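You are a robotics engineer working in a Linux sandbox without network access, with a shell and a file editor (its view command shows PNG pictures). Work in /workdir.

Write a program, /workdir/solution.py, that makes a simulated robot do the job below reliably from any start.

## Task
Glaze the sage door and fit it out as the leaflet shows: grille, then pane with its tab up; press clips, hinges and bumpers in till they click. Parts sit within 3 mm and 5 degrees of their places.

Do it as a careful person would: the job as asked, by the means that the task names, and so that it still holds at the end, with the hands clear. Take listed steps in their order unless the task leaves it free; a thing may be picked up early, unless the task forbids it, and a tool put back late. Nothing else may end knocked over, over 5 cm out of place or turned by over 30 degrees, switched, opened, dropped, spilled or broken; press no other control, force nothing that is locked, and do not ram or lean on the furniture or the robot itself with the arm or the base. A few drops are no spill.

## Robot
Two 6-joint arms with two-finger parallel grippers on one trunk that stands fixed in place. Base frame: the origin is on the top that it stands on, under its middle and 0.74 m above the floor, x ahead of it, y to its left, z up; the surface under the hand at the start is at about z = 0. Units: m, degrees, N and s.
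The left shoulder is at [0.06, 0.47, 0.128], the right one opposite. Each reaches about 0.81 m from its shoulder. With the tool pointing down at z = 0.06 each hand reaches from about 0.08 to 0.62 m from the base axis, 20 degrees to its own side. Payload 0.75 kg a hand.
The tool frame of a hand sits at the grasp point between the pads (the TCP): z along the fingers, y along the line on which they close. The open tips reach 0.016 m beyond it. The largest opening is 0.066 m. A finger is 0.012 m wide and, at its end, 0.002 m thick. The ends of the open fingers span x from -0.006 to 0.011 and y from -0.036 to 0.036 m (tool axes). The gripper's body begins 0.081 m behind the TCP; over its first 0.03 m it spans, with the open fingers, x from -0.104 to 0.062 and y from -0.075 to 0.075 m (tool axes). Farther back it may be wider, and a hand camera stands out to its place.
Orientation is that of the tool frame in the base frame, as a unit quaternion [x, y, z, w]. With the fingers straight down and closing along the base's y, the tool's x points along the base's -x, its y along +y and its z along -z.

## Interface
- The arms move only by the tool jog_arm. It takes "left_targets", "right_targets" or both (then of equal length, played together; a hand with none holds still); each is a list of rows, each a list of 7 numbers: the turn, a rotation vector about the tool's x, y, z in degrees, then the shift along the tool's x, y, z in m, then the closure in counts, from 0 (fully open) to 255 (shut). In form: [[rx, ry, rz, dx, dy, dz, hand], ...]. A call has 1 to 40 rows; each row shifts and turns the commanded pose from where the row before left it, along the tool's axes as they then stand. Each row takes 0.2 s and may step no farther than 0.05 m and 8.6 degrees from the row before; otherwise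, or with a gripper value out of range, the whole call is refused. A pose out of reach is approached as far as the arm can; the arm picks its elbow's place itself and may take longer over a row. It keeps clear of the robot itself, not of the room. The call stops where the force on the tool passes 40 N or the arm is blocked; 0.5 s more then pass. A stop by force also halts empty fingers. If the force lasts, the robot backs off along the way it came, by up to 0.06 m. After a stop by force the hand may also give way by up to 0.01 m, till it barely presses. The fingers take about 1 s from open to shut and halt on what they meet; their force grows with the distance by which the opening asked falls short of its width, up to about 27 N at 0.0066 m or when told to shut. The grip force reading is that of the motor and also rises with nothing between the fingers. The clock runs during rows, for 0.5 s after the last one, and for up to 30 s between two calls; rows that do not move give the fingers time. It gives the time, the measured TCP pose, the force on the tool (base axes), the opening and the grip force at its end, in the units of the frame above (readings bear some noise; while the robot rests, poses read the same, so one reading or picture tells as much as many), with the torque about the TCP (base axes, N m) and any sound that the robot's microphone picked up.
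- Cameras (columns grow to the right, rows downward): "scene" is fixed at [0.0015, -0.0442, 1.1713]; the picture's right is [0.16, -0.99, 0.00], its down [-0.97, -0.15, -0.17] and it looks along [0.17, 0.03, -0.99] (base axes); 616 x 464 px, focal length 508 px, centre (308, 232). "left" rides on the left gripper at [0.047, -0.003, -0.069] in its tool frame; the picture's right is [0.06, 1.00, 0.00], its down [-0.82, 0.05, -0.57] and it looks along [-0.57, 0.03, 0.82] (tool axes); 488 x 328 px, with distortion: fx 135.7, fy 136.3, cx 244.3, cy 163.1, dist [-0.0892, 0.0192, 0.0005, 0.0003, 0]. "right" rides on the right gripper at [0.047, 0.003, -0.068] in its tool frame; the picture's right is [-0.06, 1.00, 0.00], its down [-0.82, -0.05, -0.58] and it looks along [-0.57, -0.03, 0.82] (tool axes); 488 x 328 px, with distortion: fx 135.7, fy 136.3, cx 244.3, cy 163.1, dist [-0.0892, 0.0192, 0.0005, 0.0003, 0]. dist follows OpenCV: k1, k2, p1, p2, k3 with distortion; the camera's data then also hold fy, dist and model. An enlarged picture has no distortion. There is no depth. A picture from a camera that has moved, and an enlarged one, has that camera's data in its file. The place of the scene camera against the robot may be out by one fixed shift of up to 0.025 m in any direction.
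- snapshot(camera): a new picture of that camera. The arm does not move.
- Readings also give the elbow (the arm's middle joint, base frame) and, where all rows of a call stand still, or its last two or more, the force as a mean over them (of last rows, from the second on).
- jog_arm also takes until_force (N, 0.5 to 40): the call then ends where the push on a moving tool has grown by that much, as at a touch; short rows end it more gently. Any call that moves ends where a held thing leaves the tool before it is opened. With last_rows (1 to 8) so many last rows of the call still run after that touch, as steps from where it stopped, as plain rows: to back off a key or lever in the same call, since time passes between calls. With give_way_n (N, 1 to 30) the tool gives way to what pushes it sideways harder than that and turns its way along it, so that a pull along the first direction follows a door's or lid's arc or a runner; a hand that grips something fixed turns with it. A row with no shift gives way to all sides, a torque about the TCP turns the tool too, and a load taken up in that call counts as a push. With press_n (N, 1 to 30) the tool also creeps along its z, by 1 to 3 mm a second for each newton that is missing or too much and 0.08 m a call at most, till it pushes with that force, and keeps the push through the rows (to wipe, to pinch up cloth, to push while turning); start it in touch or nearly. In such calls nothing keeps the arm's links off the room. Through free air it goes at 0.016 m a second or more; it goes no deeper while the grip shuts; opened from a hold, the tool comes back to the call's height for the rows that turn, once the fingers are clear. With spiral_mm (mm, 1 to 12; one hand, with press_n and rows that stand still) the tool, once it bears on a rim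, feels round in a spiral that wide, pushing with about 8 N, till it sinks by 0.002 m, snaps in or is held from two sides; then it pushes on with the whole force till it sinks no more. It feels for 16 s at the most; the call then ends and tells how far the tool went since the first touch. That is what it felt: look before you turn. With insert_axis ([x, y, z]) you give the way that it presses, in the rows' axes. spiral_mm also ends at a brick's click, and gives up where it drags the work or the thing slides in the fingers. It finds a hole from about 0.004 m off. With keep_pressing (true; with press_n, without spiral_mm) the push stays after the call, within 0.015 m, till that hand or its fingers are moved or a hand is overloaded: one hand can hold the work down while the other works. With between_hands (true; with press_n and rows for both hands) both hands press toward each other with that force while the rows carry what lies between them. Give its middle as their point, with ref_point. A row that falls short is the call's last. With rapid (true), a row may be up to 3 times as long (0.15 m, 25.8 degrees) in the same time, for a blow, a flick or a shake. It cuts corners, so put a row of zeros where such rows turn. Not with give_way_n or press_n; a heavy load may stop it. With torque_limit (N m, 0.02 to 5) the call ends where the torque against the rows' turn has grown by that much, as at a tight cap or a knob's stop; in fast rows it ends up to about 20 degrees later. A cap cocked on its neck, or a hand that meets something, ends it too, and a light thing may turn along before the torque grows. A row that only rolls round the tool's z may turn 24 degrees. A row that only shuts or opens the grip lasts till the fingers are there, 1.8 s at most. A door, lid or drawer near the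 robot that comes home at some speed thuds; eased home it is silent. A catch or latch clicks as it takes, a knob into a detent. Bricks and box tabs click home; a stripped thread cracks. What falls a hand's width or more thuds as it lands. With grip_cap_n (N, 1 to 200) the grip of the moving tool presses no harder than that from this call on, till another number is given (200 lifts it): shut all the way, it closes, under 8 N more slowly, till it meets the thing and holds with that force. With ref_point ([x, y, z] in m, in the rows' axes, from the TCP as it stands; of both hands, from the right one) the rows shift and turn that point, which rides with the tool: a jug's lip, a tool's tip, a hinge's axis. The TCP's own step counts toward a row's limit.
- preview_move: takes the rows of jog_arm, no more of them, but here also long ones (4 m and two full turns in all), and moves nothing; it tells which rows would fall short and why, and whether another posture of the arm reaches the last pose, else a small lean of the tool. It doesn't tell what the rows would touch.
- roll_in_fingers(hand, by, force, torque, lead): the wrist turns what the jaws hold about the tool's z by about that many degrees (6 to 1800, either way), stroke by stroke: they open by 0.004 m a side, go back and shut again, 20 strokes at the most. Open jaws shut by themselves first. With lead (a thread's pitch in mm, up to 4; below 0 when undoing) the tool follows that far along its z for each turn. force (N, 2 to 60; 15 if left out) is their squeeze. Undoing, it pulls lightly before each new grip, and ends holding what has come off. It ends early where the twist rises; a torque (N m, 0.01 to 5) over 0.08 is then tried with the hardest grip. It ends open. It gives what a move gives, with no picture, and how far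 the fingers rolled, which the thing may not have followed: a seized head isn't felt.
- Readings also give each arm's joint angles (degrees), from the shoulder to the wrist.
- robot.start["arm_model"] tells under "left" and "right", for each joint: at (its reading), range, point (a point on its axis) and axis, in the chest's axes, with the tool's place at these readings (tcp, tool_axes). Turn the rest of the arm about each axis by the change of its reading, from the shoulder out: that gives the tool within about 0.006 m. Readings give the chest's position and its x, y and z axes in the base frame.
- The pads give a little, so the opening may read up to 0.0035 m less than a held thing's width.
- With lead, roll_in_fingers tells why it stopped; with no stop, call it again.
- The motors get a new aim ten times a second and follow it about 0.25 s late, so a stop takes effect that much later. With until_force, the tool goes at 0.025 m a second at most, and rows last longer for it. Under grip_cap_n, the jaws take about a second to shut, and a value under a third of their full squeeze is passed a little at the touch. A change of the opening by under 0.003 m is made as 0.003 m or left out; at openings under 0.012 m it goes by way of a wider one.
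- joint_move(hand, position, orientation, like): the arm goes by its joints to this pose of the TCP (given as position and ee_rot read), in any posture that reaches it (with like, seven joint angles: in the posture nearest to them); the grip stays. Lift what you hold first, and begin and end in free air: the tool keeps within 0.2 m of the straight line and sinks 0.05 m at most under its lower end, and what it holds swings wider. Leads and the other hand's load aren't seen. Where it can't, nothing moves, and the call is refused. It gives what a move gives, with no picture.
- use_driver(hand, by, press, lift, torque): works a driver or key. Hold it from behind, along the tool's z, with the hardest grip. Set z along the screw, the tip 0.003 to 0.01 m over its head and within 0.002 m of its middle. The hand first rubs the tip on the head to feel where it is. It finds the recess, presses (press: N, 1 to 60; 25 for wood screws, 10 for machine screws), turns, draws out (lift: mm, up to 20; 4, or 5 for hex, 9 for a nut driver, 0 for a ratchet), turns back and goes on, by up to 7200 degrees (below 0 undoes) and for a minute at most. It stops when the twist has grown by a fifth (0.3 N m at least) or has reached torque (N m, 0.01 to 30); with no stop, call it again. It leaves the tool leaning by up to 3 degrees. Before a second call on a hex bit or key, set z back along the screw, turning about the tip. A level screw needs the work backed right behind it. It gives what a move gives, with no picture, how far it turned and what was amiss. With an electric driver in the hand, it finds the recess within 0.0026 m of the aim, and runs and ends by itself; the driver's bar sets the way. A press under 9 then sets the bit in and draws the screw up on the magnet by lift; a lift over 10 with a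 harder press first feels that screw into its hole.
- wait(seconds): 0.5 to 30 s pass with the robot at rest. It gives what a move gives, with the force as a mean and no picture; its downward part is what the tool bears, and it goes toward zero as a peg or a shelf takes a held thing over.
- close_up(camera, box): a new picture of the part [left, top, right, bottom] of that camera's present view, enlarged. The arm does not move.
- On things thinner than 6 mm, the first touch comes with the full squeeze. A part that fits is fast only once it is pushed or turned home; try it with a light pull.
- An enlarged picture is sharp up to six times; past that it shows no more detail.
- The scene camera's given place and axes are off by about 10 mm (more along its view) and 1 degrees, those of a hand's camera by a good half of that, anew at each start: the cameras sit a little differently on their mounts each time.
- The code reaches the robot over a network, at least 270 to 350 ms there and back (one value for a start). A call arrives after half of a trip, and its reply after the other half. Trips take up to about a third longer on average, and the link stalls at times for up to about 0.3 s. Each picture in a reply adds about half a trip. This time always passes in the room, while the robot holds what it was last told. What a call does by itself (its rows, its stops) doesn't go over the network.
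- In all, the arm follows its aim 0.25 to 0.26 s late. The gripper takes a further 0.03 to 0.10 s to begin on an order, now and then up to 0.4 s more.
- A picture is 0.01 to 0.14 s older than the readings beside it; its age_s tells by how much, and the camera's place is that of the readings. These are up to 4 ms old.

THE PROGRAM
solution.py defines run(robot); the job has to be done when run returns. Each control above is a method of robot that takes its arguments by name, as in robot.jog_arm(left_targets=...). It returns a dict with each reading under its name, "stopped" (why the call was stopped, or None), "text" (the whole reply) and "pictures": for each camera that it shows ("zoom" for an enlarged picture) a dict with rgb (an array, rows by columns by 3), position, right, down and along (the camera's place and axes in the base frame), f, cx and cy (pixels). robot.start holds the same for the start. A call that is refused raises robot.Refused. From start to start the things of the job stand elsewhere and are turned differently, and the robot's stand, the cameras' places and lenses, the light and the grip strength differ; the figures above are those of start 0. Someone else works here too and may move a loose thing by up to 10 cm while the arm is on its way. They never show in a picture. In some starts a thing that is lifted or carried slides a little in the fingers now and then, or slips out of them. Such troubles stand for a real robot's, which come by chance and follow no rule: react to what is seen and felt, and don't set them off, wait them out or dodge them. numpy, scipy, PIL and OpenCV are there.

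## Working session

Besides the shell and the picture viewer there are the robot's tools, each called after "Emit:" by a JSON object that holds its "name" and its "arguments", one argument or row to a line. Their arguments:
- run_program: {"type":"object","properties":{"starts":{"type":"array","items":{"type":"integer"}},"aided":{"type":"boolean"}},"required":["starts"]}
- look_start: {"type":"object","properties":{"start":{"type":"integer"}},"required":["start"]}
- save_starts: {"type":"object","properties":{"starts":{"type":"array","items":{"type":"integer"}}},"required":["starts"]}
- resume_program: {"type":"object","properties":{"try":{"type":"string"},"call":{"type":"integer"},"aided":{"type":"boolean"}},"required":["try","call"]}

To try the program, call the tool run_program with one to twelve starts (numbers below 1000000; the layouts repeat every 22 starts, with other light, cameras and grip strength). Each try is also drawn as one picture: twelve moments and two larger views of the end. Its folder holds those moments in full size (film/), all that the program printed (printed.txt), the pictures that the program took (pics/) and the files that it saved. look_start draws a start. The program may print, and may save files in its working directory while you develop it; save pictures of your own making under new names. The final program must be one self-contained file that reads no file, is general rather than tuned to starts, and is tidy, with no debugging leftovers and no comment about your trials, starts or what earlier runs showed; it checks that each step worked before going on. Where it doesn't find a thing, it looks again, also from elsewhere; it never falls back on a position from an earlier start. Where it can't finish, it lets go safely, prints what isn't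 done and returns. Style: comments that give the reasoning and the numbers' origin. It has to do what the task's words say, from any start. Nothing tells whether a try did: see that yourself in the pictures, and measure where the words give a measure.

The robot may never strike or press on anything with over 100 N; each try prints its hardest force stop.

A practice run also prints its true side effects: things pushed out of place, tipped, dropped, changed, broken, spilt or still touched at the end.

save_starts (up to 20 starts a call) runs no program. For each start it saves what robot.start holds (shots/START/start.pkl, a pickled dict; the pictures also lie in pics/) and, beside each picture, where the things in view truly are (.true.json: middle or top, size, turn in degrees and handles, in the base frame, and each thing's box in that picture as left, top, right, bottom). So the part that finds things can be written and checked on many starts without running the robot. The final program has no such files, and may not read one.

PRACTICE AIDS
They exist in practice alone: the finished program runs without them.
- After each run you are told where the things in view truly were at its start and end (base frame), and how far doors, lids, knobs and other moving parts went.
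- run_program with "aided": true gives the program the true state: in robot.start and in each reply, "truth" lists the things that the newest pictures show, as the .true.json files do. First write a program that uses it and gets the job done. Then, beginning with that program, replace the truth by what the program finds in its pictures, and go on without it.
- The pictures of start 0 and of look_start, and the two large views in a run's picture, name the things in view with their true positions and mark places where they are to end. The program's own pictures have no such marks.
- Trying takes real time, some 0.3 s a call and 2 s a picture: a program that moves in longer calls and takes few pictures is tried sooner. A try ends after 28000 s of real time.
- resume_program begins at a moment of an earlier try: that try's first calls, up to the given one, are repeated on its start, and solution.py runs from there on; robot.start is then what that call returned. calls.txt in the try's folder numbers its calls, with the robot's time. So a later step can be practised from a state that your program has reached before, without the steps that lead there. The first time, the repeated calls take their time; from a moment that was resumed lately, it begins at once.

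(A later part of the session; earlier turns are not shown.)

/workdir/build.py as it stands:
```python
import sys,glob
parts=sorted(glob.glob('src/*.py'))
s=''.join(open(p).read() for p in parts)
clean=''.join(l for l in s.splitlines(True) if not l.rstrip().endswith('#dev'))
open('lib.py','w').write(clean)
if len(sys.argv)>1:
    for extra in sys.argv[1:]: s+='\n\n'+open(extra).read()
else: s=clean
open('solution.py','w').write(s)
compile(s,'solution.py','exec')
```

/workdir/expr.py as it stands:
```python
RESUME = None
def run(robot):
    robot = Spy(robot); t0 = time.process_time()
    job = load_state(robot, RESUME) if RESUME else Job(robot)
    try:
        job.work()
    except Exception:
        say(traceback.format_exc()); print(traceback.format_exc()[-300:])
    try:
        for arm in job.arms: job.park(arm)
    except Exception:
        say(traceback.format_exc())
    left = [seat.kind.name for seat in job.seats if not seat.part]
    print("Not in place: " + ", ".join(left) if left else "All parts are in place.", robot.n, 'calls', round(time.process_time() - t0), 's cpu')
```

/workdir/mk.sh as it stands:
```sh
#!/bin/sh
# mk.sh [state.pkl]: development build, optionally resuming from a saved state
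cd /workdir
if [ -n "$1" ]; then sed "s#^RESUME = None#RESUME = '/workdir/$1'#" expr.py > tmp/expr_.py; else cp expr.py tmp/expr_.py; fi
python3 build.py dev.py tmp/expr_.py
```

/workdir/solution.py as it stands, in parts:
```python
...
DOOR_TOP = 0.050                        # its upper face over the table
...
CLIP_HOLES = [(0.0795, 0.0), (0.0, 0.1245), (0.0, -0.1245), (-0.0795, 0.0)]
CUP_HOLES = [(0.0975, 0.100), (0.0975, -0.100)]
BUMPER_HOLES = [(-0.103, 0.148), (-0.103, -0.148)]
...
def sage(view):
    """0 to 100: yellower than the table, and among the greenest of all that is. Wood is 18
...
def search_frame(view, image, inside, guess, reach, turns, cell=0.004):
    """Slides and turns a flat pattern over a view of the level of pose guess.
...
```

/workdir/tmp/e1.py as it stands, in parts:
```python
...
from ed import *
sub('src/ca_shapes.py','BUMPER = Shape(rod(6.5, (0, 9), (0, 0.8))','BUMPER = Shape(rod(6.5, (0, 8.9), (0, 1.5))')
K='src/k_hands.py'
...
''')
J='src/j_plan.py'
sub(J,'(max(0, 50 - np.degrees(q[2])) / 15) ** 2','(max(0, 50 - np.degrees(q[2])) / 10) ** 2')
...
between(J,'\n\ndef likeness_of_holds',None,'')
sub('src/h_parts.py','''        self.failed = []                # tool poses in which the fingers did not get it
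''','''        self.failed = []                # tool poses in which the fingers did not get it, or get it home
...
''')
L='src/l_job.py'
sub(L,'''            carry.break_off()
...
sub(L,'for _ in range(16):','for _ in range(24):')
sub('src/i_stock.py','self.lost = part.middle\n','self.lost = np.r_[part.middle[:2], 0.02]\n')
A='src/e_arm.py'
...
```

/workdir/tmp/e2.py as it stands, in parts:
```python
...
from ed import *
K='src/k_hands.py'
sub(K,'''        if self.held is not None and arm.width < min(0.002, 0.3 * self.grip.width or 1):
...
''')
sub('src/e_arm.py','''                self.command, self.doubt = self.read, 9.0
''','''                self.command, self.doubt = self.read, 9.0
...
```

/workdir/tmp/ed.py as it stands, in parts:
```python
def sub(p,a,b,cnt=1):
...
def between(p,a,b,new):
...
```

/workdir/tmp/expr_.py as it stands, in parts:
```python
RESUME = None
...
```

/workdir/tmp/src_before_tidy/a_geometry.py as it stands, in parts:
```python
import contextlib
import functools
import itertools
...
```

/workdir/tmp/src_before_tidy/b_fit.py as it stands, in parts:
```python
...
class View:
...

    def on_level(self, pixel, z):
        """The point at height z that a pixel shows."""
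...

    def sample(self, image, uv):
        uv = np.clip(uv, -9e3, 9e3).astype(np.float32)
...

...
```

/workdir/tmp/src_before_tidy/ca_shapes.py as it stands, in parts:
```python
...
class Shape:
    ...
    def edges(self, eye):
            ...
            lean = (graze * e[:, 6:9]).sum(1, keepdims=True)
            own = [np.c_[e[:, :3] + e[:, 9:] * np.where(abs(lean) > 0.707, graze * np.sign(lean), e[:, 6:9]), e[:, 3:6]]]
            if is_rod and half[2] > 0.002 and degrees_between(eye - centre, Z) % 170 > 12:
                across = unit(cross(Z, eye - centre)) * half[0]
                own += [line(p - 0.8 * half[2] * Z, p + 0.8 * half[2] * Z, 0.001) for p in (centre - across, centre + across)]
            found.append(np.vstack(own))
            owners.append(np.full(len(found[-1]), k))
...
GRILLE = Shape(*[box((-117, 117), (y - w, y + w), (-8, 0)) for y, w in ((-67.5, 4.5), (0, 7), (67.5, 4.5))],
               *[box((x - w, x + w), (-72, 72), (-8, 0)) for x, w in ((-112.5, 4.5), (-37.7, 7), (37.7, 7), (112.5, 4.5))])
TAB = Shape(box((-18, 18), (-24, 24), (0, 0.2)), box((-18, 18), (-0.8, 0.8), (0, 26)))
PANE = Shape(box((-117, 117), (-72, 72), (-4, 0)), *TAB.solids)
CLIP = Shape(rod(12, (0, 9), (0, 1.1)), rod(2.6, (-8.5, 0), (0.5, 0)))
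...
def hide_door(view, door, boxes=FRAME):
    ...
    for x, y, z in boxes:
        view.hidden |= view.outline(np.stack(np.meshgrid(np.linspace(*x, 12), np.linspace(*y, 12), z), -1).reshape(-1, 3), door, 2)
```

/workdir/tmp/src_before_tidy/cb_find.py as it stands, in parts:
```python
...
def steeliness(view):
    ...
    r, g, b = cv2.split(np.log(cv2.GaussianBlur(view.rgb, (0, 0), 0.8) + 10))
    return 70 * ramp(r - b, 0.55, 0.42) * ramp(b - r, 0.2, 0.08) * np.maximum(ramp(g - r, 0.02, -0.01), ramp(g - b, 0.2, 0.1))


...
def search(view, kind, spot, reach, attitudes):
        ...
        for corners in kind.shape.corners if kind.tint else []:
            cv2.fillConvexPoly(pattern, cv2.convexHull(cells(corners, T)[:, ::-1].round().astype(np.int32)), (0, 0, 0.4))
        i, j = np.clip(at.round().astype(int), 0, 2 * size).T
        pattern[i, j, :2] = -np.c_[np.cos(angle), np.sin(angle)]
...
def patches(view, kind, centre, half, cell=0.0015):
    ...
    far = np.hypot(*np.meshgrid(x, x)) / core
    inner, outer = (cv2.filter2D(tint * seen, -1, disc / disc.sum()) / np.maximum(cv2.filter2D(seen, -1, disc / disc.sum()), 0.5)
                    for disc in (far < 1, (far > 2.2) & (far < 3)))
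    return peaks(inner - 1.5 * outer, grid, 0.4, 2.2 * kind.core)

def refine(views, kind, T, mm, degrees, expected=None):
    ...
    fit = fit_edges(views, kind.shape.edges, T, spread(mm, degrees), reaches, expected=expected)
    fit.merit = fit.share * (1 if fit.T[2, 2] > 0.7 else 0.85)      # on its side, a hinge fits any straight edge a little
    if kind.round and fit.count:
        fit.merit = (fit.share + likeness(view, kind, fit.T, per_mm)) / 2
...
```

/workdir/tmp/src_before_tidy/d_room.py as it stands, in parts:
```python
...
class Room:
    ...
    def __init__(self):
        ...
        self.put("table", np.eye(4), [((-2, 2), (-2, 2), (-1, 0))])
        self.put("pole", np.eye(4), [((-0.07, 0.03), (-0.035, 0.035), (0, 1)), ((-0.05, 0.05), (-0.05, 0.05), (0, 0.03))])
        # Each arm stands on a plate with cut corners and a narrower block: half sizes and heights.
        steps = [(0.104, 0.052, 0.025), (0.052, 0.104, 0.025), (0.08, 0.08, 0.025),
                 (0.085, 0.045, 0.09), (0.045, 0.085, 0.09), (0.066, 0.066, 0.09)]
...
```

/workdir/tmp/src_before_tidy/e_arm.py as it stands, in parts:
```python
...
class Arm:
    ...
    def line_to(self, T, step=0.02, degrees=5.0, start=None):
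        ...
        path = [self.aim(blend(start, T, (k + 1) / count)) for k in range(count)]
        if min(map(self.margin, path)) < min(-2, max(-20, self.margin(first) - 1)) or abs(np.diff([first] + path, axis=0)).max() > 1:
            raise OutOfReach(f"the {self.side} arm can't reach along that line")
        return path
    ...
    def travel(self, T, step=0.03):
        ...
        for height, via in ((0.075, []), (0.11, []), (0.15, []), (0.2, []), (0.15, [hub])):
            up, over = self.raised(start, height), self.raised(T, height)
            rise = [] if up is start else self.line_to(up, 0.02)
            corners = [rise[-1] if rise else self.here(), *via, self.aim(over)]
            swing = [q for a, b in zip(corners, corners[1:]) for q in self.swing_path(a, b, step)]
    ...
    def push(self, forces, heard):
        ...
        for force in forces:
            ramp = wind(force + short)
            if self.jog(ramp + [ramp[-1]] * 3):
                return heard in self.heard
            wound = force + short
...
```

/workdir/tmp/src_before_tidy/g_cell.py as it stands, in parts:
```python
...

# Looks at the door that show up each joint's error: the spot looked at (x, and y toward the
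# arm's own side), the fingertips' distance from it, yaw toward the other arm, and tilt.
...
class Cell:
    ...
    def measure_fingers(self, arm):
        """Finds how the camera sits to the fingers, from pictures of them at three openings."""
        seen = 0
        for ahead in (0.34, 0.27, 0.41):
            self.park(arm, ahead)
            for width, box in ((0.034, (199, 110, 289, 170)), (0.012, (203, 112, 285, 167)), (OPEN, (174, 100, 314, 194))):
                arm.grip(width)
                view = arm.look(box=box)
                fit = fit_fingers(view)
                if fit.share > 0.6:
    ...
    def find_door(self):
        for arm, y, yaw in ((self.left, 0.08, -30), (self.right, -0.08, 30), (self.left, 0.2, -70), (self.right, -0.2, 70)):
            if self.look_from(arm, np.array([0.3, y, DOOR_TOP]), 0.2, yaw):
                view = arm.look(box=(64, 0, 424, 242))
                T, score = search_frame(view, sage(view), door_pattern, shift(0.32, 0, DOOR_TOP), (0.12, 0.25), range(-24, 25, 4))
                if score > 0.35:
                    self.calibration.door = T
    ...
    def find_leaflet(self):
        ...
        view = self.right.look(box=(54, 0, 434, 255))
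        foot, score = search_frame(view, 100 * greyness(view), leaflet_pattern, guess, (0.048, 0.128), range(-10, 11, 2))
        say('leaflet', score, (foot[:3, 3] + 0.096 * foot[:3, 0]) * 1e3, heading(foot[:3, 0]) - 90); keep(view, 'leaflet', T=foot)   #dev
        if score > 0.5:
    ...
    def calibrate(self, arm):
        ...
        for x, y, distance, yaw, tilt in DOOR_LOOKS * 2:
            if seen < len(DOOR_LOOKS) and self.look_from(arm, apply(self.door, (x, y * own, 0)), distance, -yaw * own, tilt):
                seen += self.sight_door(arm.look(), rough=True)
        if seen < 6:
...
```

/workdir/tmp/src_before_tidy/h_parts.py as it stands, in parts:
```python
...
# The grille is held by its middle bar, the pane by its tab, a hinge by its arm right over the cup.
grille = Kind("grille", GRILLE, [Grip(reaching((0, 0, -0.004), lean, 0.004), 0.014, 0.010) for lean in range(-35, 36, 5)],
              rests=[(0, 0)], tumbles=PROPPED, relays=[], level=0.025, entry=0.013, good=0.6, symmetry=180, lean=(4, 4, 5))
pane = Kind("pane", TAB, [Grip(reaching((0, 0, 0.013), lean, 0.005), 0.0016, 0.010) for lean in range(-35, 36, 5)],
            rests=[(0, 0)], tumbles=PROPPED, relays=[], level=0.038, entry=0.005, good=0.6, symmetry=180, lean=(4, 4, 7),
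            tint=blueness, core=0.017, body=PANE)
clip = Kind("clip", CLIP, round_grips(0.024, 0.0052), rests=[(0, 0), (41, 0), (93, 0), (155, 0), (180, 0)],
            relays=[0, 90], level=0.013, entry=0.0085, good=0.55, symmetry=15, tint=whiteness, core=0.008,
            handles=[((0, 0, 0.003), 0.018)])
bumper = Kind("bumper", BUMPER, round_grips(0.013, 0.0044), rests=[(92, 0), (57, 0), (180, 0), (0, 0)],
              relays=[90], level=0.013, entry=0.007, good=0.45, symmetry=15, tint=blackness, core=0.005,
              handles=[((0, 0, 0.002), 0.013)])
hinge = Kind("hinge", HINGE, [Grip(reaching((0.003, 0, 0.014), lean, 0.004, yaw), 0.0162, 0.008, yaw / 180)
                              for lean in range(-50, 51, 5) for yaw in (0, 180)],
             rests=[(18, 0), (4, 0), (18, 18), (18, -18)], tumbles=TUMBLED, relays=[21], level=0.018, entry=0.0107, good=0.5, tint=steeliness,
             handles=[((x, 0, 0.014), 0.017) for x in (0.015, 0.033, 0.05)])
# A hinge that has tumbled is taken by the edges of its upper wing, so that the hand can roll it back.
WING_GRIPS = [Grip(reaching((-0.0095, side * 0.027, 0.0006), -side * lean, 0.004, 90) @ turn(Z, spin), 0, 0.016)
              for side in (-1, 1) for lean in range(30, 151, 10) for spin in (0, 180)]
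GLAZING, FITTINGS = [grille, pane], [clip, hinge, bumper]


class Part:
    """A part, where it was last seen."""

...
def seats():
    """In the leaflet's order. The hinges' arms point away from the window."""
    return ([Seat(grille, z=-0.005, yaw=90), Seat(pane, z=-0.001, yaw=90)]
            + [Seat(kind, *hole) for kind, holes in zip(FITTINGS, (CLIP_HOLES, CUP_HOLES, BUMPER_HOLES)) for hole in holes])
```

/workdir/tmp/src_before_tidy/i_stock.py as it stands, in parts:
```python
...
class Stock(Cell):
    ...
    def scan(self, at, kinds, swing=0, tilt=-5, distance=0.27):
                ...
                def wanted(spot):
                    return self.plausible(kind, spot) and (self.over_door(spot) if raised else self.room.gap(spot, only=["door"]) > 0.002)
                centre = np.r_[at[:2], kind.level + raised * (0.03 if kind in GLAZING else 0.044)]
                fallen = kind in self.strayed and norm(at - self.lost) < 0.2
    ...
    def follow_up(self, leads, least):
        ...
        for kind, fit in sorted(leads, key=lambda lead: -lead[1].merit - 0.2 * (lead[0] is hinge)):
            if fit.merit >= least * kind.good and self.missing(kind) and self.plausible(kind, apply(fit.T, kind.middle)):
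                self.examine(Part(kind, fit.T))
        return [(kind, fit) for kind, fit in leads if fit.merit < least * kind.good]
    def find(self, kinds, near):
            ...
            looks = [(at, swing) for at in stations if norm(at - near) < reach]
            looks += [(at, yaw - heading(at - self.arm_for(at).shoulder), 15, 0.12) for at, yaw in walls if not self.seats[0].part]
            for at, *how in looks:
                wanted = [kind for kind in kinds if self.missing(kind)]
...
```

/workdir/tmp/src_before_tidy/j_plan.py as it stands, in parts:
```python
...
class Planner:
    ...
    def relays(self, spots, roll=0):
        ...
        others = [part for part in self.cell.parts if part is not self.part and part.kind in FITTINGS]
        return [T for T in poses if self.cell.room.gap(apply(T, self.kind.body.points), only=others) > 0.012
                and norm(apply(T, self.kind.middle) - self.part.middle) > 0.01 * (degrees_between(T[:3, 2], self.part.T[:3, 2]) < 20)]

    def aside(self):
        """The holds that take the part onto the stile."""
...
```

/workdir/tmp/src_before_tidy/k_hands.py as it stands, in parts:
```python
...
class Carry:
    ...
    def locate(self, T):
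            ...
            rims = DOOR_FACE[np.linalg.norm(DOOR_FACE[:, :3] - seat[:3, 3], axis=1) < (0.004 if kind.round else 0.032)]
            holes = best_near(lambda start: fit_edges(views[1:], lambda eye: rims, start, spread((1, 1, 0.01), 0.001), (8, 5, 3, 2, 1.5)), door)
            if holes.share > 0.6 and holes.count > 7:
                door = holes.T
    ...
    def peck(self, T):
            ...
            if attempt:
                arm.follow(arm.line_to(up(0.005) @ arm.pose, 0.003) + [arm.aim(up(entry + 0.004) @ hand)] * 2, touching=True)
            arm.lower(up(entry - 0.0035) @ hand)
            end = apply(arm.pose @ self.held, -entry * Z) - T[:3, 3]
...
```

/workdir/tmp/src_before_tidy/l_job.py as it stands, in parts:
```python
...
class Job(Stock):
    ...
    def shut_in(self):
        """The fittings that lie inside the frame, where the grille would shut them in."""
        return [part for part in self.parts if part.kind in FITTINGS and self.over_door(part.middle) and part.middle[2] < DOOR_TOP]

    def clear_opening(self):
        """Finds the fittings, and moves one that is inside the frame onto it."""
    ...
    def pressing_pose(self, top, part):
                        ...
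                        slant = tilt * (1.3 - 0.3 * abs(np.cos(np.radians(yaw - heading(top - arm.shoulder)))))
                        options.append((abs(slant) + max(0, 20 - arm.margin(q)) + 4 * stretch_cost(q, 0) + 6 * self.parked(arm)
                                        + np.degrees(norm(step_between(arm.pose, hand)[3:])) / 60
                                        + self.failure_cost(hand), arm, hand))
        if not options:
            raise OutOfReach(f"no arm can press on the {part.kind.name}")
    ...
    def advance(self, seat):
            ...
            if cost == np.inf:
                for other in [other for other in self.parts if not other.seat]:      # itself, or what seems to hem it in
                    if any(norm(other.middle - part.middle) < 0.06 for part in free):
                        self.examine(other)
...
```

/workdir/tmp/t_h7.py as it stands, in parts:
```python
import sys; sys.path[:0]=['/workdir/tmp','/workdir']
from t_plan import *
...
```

```bash
cd /workdir && cat > tmp/tidy1.py <<'EOF'
import sys; sys.path.insert(0,'/workdir/tmp')
from ed import sub, between
sub('src/a_geometry.py','import contextlib\n','''"""Glazes the sage door and fits it out in the leaflet's order: grille, pane, clips, hinges, bumpers.

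The holes leave under 1 mm of play, while the arms' readings are millimetres and degrees off.
So the work goes by the hand cameras, in which the known edges of door and parts are fitted:

1. Each arm looks at its own fingertips and at the door, which gives a model of its errors.
2. All parts are found and examined from two sides. A fitting that lies inside the frame is
   lifted out before the grille can shut it in.
3. Each part is taken to its seat, by way of the door's face if it has to be turned over or to
   change hands. It is looked at before the grip, in the grip and once it is let go.
4. A fitting counts as fast only when its click has been heard.

After any trouble the part is put back or searched for, and the step is planned afresh.
"""

import contextlib
''')
between('src/b_fit.py','    def on_level(','    def sample(','')
sub('src/ca_shapes.py','''            own = [np.c_[e[:, :3] + e[:, 9:] * np.where(abs(lean) > 0.707, graze * np.sign(lean), e[:, 6:9]), e[:, 3:6]]]
''','''            out = np.where(abs(lean) > 0.707, graze * np.sign(lean), e[:, 6:9])
            own = [np.c_[e[:, :3] + e[:, 9:] * out, e[:, 3:6]]]
''')
sub('src/ca_shapes.py','''                across = unit(cross(Z, eye - centre)) * half[0]
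                own += [line(p - 0.8 * half[2] * Z, p + 0.8 * half[2] * Z, 0.001) for p in (centre - across, centre + across)]
''','''                across, along = unit(cross(Z, eye - centre)) * half[0], 0.8 * half[2] * Z
                own += [line(p - along, p + along, 0.001) for p in (centre - across, centre + across)]
''')
sub('src/ca_shapes.py','''               *[box((x - w, x + w), (-72, 72), (-8, 0)) for x, w in ((-112.5, 4.5), (-37.7, 7), (37.7, 7), (112.5, 4.5))])
''','''               *[box((x - w, x + w), (-72, 72), (-8, 0))
                 for x, w in ((-112.5, 4.5), (-37.7, 7), (37.7, 7), (112.5, 4.5))])
''')
sub('src/ca_shapes.py','''        view.hidden |= view.outline(np.stack(np.meshgrid(np.linspace(*x, 12), np.linspace(*y, 12), z), -1).reshape(-1, 3), door, 2)
''','''        points = np.stack(np.meshgrid(np.linspace(*x, 12), np.linspace(*y, 12), z), -1).reshape(-1, 3)
        view.hidden |= view.outline(points, door, 2)
''')
sub('src/cb_find.py','''    return 70 * ramp(r - b, 0.55, 0.42) * ramp(b - r, 0.2, 0.08) * np.maximum(ramp(g - r, 0.02, -0.01), ramp(g - b, 0.2, 0.1))
''','''    not_green = np.maximum(ramp(g - r, 0.02, -0.01), ramp(g - b, 0.2, 0.1))
    return 70 * ramp(r - b, 0.55, 0.42) * ramp(b - r, 0.2, 0.08) * not_green
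''')
sub('src/cb_find.py','''            cv2.fillConvexPoly(pattern, cv2.convexHull(cells(corners, T)[:, ::-1].round().astype(np.int32)), (0, 0, 0.4))
''','''            hull = cv2.convexHull(cells(corners, T)[:, ::-1].round().astype(np.int32))
            cv2.fillConvexPoly(pattern, hull, (0, 0, 0.4))
''')
sub('src/cb_find.py','''    inner, outer = (cv2.filter2D(tint * seen, -1, disc / disc.sum()) / np.maximum(cv2.filter2D(seen, -1, disc / disc.sum()), 0.5)
                    for disc in (far < 1, (far > 2.2) & (far < 3)))
''','''    discs = [disc / disc.sum() for disc in (far < 1, (far > 2.2) & (far < 3))]
    inner, outer = (cv2.filter2D(tint * seen, -1, disc) / np.maximum(cv2.filter2D(seen, -1, disc), 0.5)
                    for disc in discs)
''')
sub('src/cb_find.py','''    fit.merit = fit.share * (1 if fit.T[2, 2] > 0.7 else 0.85)      # on its side, a hinge fits any straight edge a little
''','''    fit.merit = fit.share * (1 if fit.T[2, 2] > 0.7 else 0.85)  # on its side, a hinge fits any straight edge a little
''')
sub('src/d_room.py','''        self.put("pole", np.eye(4), [((-0.07, 0.03), (-0.035, 0.035), (0, 1)), ((-0.05, 0.05), (-0.05, 0.05), (0, 0.03))])
''','''        self.put("pole", np.eye(4), [((-0.07, 0.03), (-0.035, 0.035), (0, 1)),
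                                     ((-0.05, 0.05), (-0.05, 0.05), (0, 0.03))])
''')
sub('src/e_arm.py','''        if min(map(self.margin, path)) < min(-2, max(-20, self.margin(first) - 1)) or abs(np.diff([first] + path, axis=0)).max() > 1:
''','''        least = min(-2, max(-20, self.margin(first) - 1))       # an arm at a limit may always move off it
        if min(map(self.margin, path)) < least or abs(np.diff([first] + path, axis=0)).max() > 1:
''')
sub('src/e_arm.py','''            up, over = self.raised(start, height), self.raised(T, height)
            rise = [] if up is start else self.line_to(up, 0.02)
''','''            lifted, over = self.raised(start, height), self.raised(T, height)
            rise = [] if lifted is start else self.line_to(lifted, 0.02)
''')
sub('src/e_arm.py','''            ramp = wind(force + short)
            if self.jog(ramp + [ramp[-1]] * 3):
''','''            way = wind(force + short)
            if self.jog(way + [way[-1]] * 3):
''')
sub('src/g_cell.py','''        seen = 0
        for ahead in (0.34, 0.27, 0.41):
            self.park(arm, ahead)
            for width, box in ((0.034, (199, 110, 289, 170)), (0.012, (203, 112, 285, 167)), (OPEN, (174, 100, 314, 194))):
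                arm.grip(width)
                view = arm.look(box=box)
''','''        seen = 0
        for ahead in (0.34, 0.27, 0.41):
            self.park(arm, ahead)
            for width, pixels in FINGER_LOOKS:
                arm.grip(width)
                view = arm.look(box=pixels)
''')
sub('src/g_cell.py','''# Looks at the door that show up''','''# Openings of the fingers, each with the box of pixels that then holds both tips.
FINGER_LOOKS = [(0.034, (199, 110, 289, 170)), (0.012, (203, 112, 285, 167)), (OPEN, (174, 100, 314, 194))]
# Looks at the door that show up''')
sub('src/g_cell.py','''        for arm, y, yaw in ((self.left, 0.08, -30), (self.right, -0.08, 30), (self.left, 0.2, -70), (self.right, -0.2, 70)):
            if self.look_from(arm, np.array([0.3, y, DOOR_TOP]), 0.2, yaw):
                view = arm.look(box=(64, 0, 424, 242))
                T, score = search_frame(view, sage(view), door_pattern, shift(0.32, 0, DOOR_TOP), (0.12, 0.25), range(-24, 25, 4))
''','''        """Searches the table between the arms for the green frame, from up to four sides."""
        for arm, (y, yaw) in zip(self.arms * 2, ((0.08, -30), (-0.08, 30), (0.2, -70), (-0.2, 70))):
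            if self.look_from(arm, np.array([0.3, y, DOOR_TOP]), 0.2, yaw):
                view, middle = arm.look(box=(64, 0, 424, 242)), shift(0.32, 0, DOOR_TOP)
                T, score = search_frame(view, sage(view), door_pattern, middle, (0.12, 0.25), range(-24, 25, 4))
''')
sub('src/g_cell.py','''        foot, score = search_frame(view, 100 * greyness(view), leaflet_pattern, guess, (0.048, 0.128), range(-10, 11, 2))
''','''        grey = 100 * greyness(view)
        foot, score = search_frame(view, grey, leaflet_pattern, guess, (0.048, 0.128), range(-10, 11, 2))
''')
sub('src/g_cell.py','''            if seen < len(DOOR_LOOKS) and self.look_from(arm, apply(self.door, (x, y * own, 0)), distance, -yaw * own, tilt):
''','''            spot = apply(self.door, (x, y * own, 0))
            if seen < len(DOOR_LOOKS) and self.look_from(arm, spot, distance, -yaw * own, tilt):
''')
between('src/h_parts.py','grille = Kind("grille"','# A hinge that has tumbled','''grille = Kind("grille", GRILLE,
              [Grip(reaching((0, 0, -0.004), lean, 0.004), 0.014, 0.010) for lean in range(-35, 36, 5)],
              rests=[(0, 0)], tumbles=PROPPED, relays=[],
              level=0.025, entry=0.013, good=0.6, symmetry=180, lean=(4, 4, 5))
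pane = Kind("pane", TAB,
            [Grip(reaching((0, 0, 0.013), lean, 0.005), 0.0016, 0.010) for lean in range(-35, 36, 5)],
            rests=[(0, 0)], tumbles=PROPPED, relays=[],
            level=0.038, entry=0.005, good=0.6, symmetry=180, lean=(4, 4, 7), tint=blueness, core=0.017, body=PANE)
clip = Kind("clip", CLIP, round_grips(0.024, 0.0052),
            rests=[(0, 0), (41, 0), (93, 0), (155, 0), (180, 0)], relays=[0, 90],
            level=0.013, entry=0.0085, good=0.55, symmetry=15, tint=whiteness, core=0.008,
            handles=[((0, 0, 0.003), 0.018)])
bumper = Kind("bumper", BUMPER, round_grips(0.013, 0.0044),
              rests=[(92, 0), (57, 0), (180, 0), (0, 0)], relays=[90],
              level=0.013, entry=0.007, good=0.45, symmetry=15, tint=blackness, core=0.005,
              handles=[((0, 0, 0.002), 0.013)])
hinge = Kind("hinge", HINGE,
             [Grip(reaching((0.003, 0, 0.014), lean, 0.004, yaw), 0.0162, 0.008, yaw / 180)
              for lean in range(-50, 51, 5) for yaw in (0, 180)],
             rests=[(18, 0), (4, 0), (18, 18), (18, -18)], tumbles=TUMBLED, relays=[21],
             level=0.018, entry=0.0107, good=0.5, tint=steeliness,
             handles=[((x, 0, 0.014), 0.017) for x in (0.015, 0.033, 0.05)])
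''')
sub('src/h_parts.py','''    return ([Seat(grille, z=-0.005, yaw=90), Seat(pane, z=-0.001, yaw=90)]
            + [Seat(kind, *hole) for kind, holes in zip(FITTINGS, (CLIP_HOLES, CUP_HOLES, BUMPER_HOLES)) for hole in holes])
''','''    holes = {clip: CLIP_HOLES, hinge: CUP_HOLES, bumper: BUMPER_HOLES}
    return ([Seat(grille, z=-0.005, yaw=90), Seat(pane, z=-0.001, yaw=90)]
            + [Seat(kind, *hole) for kind in FITTINGS for hole in holes[kind]])
''')
sub('src/i_stock.py','''                    return self.plausible(kind, spot) and (self.over_door(spot) if raised else self.room.gap(spot, only=["door"]) > 0.002)
''','''                    on_this_level = self.over_door(spot) if raised else self.room.gap(spot, only=["door"]) > 0.002
                    return on_this_level and self.plausible(kind, spot)
''')
sub('src/i_stock.py','''            if fit.merit >= least * kind.good and self.missing(kind) and self.plausible(kind, apply(fit.T, kind.middle)):
''','''            spot = apply(fit.T, kind.middle)
            if fit.merit >= least * kind.good and self.missing(kind) and self.plausible(kind, spot):
''')
sub('src/i_stock.py','''            looks += [(at, yaw - heading(at - self.arm_for(at).shoulder), 15, 0.12) for at, yaw in walls if not self.seats[0].part]
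''','''            if not self.seats[0].part:  # the open frame hides what lies along its inner walls
                looks += [(at, yaw - heading(at - self.arm_for(at).shoulder), 15, 0.12) for at, yaw in walls]
''')
sub('src/j_plan.py','''        return [T for T in poses if self.cell.room.gap(apply(T, self.kind.body.points), only=others) > 0.012
                and norm(apply(T, self.kind.middle) - self.part.middle) > 0.01 * (degrees_between(T[:3, 2], self.part.T[:3, 2]) < 20)]
''','''        return [T for T in poses if self.cell.room.gap(apply(T, self.kind.body.points), only=others) > 0.012
                and (norm(apply(T, self.kind.middle) - self.part.middle) > 0.01
                     or degrees_between(T[:3, 2], self.part.T[:3, 2]) >= 20)]
''')
sub('src/k_hands.py','''            holes = best_near(lambda start: fit_edges(views[1:], lambda eye: rims, start, spread((1, 1, 0.01), 0.001), (8, 5, 3, 2, 1.5)), door)
''','''            flat = spread((1, 1, 0.01), 0.001)
            holes = best_near(lambda T0: fit_edges(views[1:], lambda eye: rims, T0, flat, (8, 5, 3, 2, 1.5)), door)
''')
sub('src/k_hands.py','''                arm.follow(arm.line_to(up(0.005) @ arm.pose, 0.003) + [arm.aim(up(entry + 0.004) @ hand)] * 2, touching=True)
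''','''                lift, over = arm.line_to(up(0.005) @ arm.pose, 0.003), arm.aim(up(entry + 0.004) @ hand)
                arm.follow(lift + [over] * 2, touching=True)
''')
sub('src/l_job.py','''        return [part for part in self.parts if part.kind in FITTINGS and self.over_door(part.middle) and part.middle[2] < DOOR_TOP]
''','''        return [part for part in self.parts
                if part.kind in FITTINGS and self.over_door(part.middle) and part.middle[2] < DOOR_TOP]
''')
sub('src/l_job.py','''                        options.append((abs(slant) + max(0, 20 - arm.margin(q)) + 4 * stretch_cost(q, 0) + 6 * self.parked(arm)
                                        + np.degrees(norm(step_between(arm.pose, hand)[3:])) / 60
                                        + self.failure_cost(hand), arm, hand))
''','''                        strain = max(0, 20 - arm.margin(q)) + 4 * stretch_cost(q, 0)
                        detour = 6 * self.parked(arm) + np.degrees(norm(step_between(arm.pose, hand)[3:])) / 60
                        options.append((abs(slant) + strain + detour + self.failure_cost(hand), arm, hand))
''')
sub('src/l_job.py','''                for other in [other for other in self.parts if not other.seat]:      # itself, or what seems to hem it in
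''','''                for other in [other for other in self.parts if not other.seat]:  # itself, or what seems to hem it in
''')
EOF
python3 tmp/tidy1.py && python3 build.py && awk 'length>120{print FNR": "$0}' solution.py; python3 -m pyflakes solution.py 2>&1 | head; wc -l solution.py; python3 -c "import solution"
```

```text
python3.13: No module named pyflakes
2145 solution.py
```

```bash
cd /workdir && cat > tmp/unused.py <<'EOF'
import ast,collections
src=open('/workdir/solution.py').read(); t=ast.parse(src)
uses=collections.Counter()
for n in ast.walk(t):
    if isinstance(n,ast.Name) and isinstance(n.ctx,ast.Load): uses[n.id]+=1
    if isinstance(n,ast.Attribute) and isinstance(n.ctx,ast.Load): uses[n.attr]+=1
for n in ast.walk(t):
    if isinstance(n,(ast.FunctionDef,ast.ClassDef)) and not uses[n.name] and not n.name.startswith('__'): print('def',n.name,n.lineno)
    if isinstance(n,ast.Name) and isinstance(n.ctx,ast.Store) and not uses[n.id]: print('name',n.id,n.lineno)
    if isinstance(n,ast.Attribute) and isinstance(n.ctx,ast.Store) and not uses[n.attr]: print('attr',n.attr,n.lineno)
for f in ast.walk(t):
    if isinstance(f,ast.FunctionDef):
        loads={n.id for n in ast.walk(f) if isinstance(n,ast.Name) and isinstance(n.ctx,ast.Load)}
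        for n in ast.walk(f):
            if isinstance(n,ast.Name) and isinstance(n.ctx,ast.Store) and n.id not in loads and n.id!='_': print('local',f.name,n.id,n.lineno)
        for a in f.args.args:
            if a.arg not in loads and a.arg!='self': print('arg',f.name,a.arg)
EOF
python3 tmp/unused.py; ./mk.sh
```

```text
def run 2133
name _ 252
name _ 852
name _ 1001
name _ 1075
name _ 1135
name _ 1199
name _ 1988
name _ 949
name _ 1740
name _ 422
name _ 1072
name _ 1372
name _ 1757
name _ 1751
arg door_face eye
```

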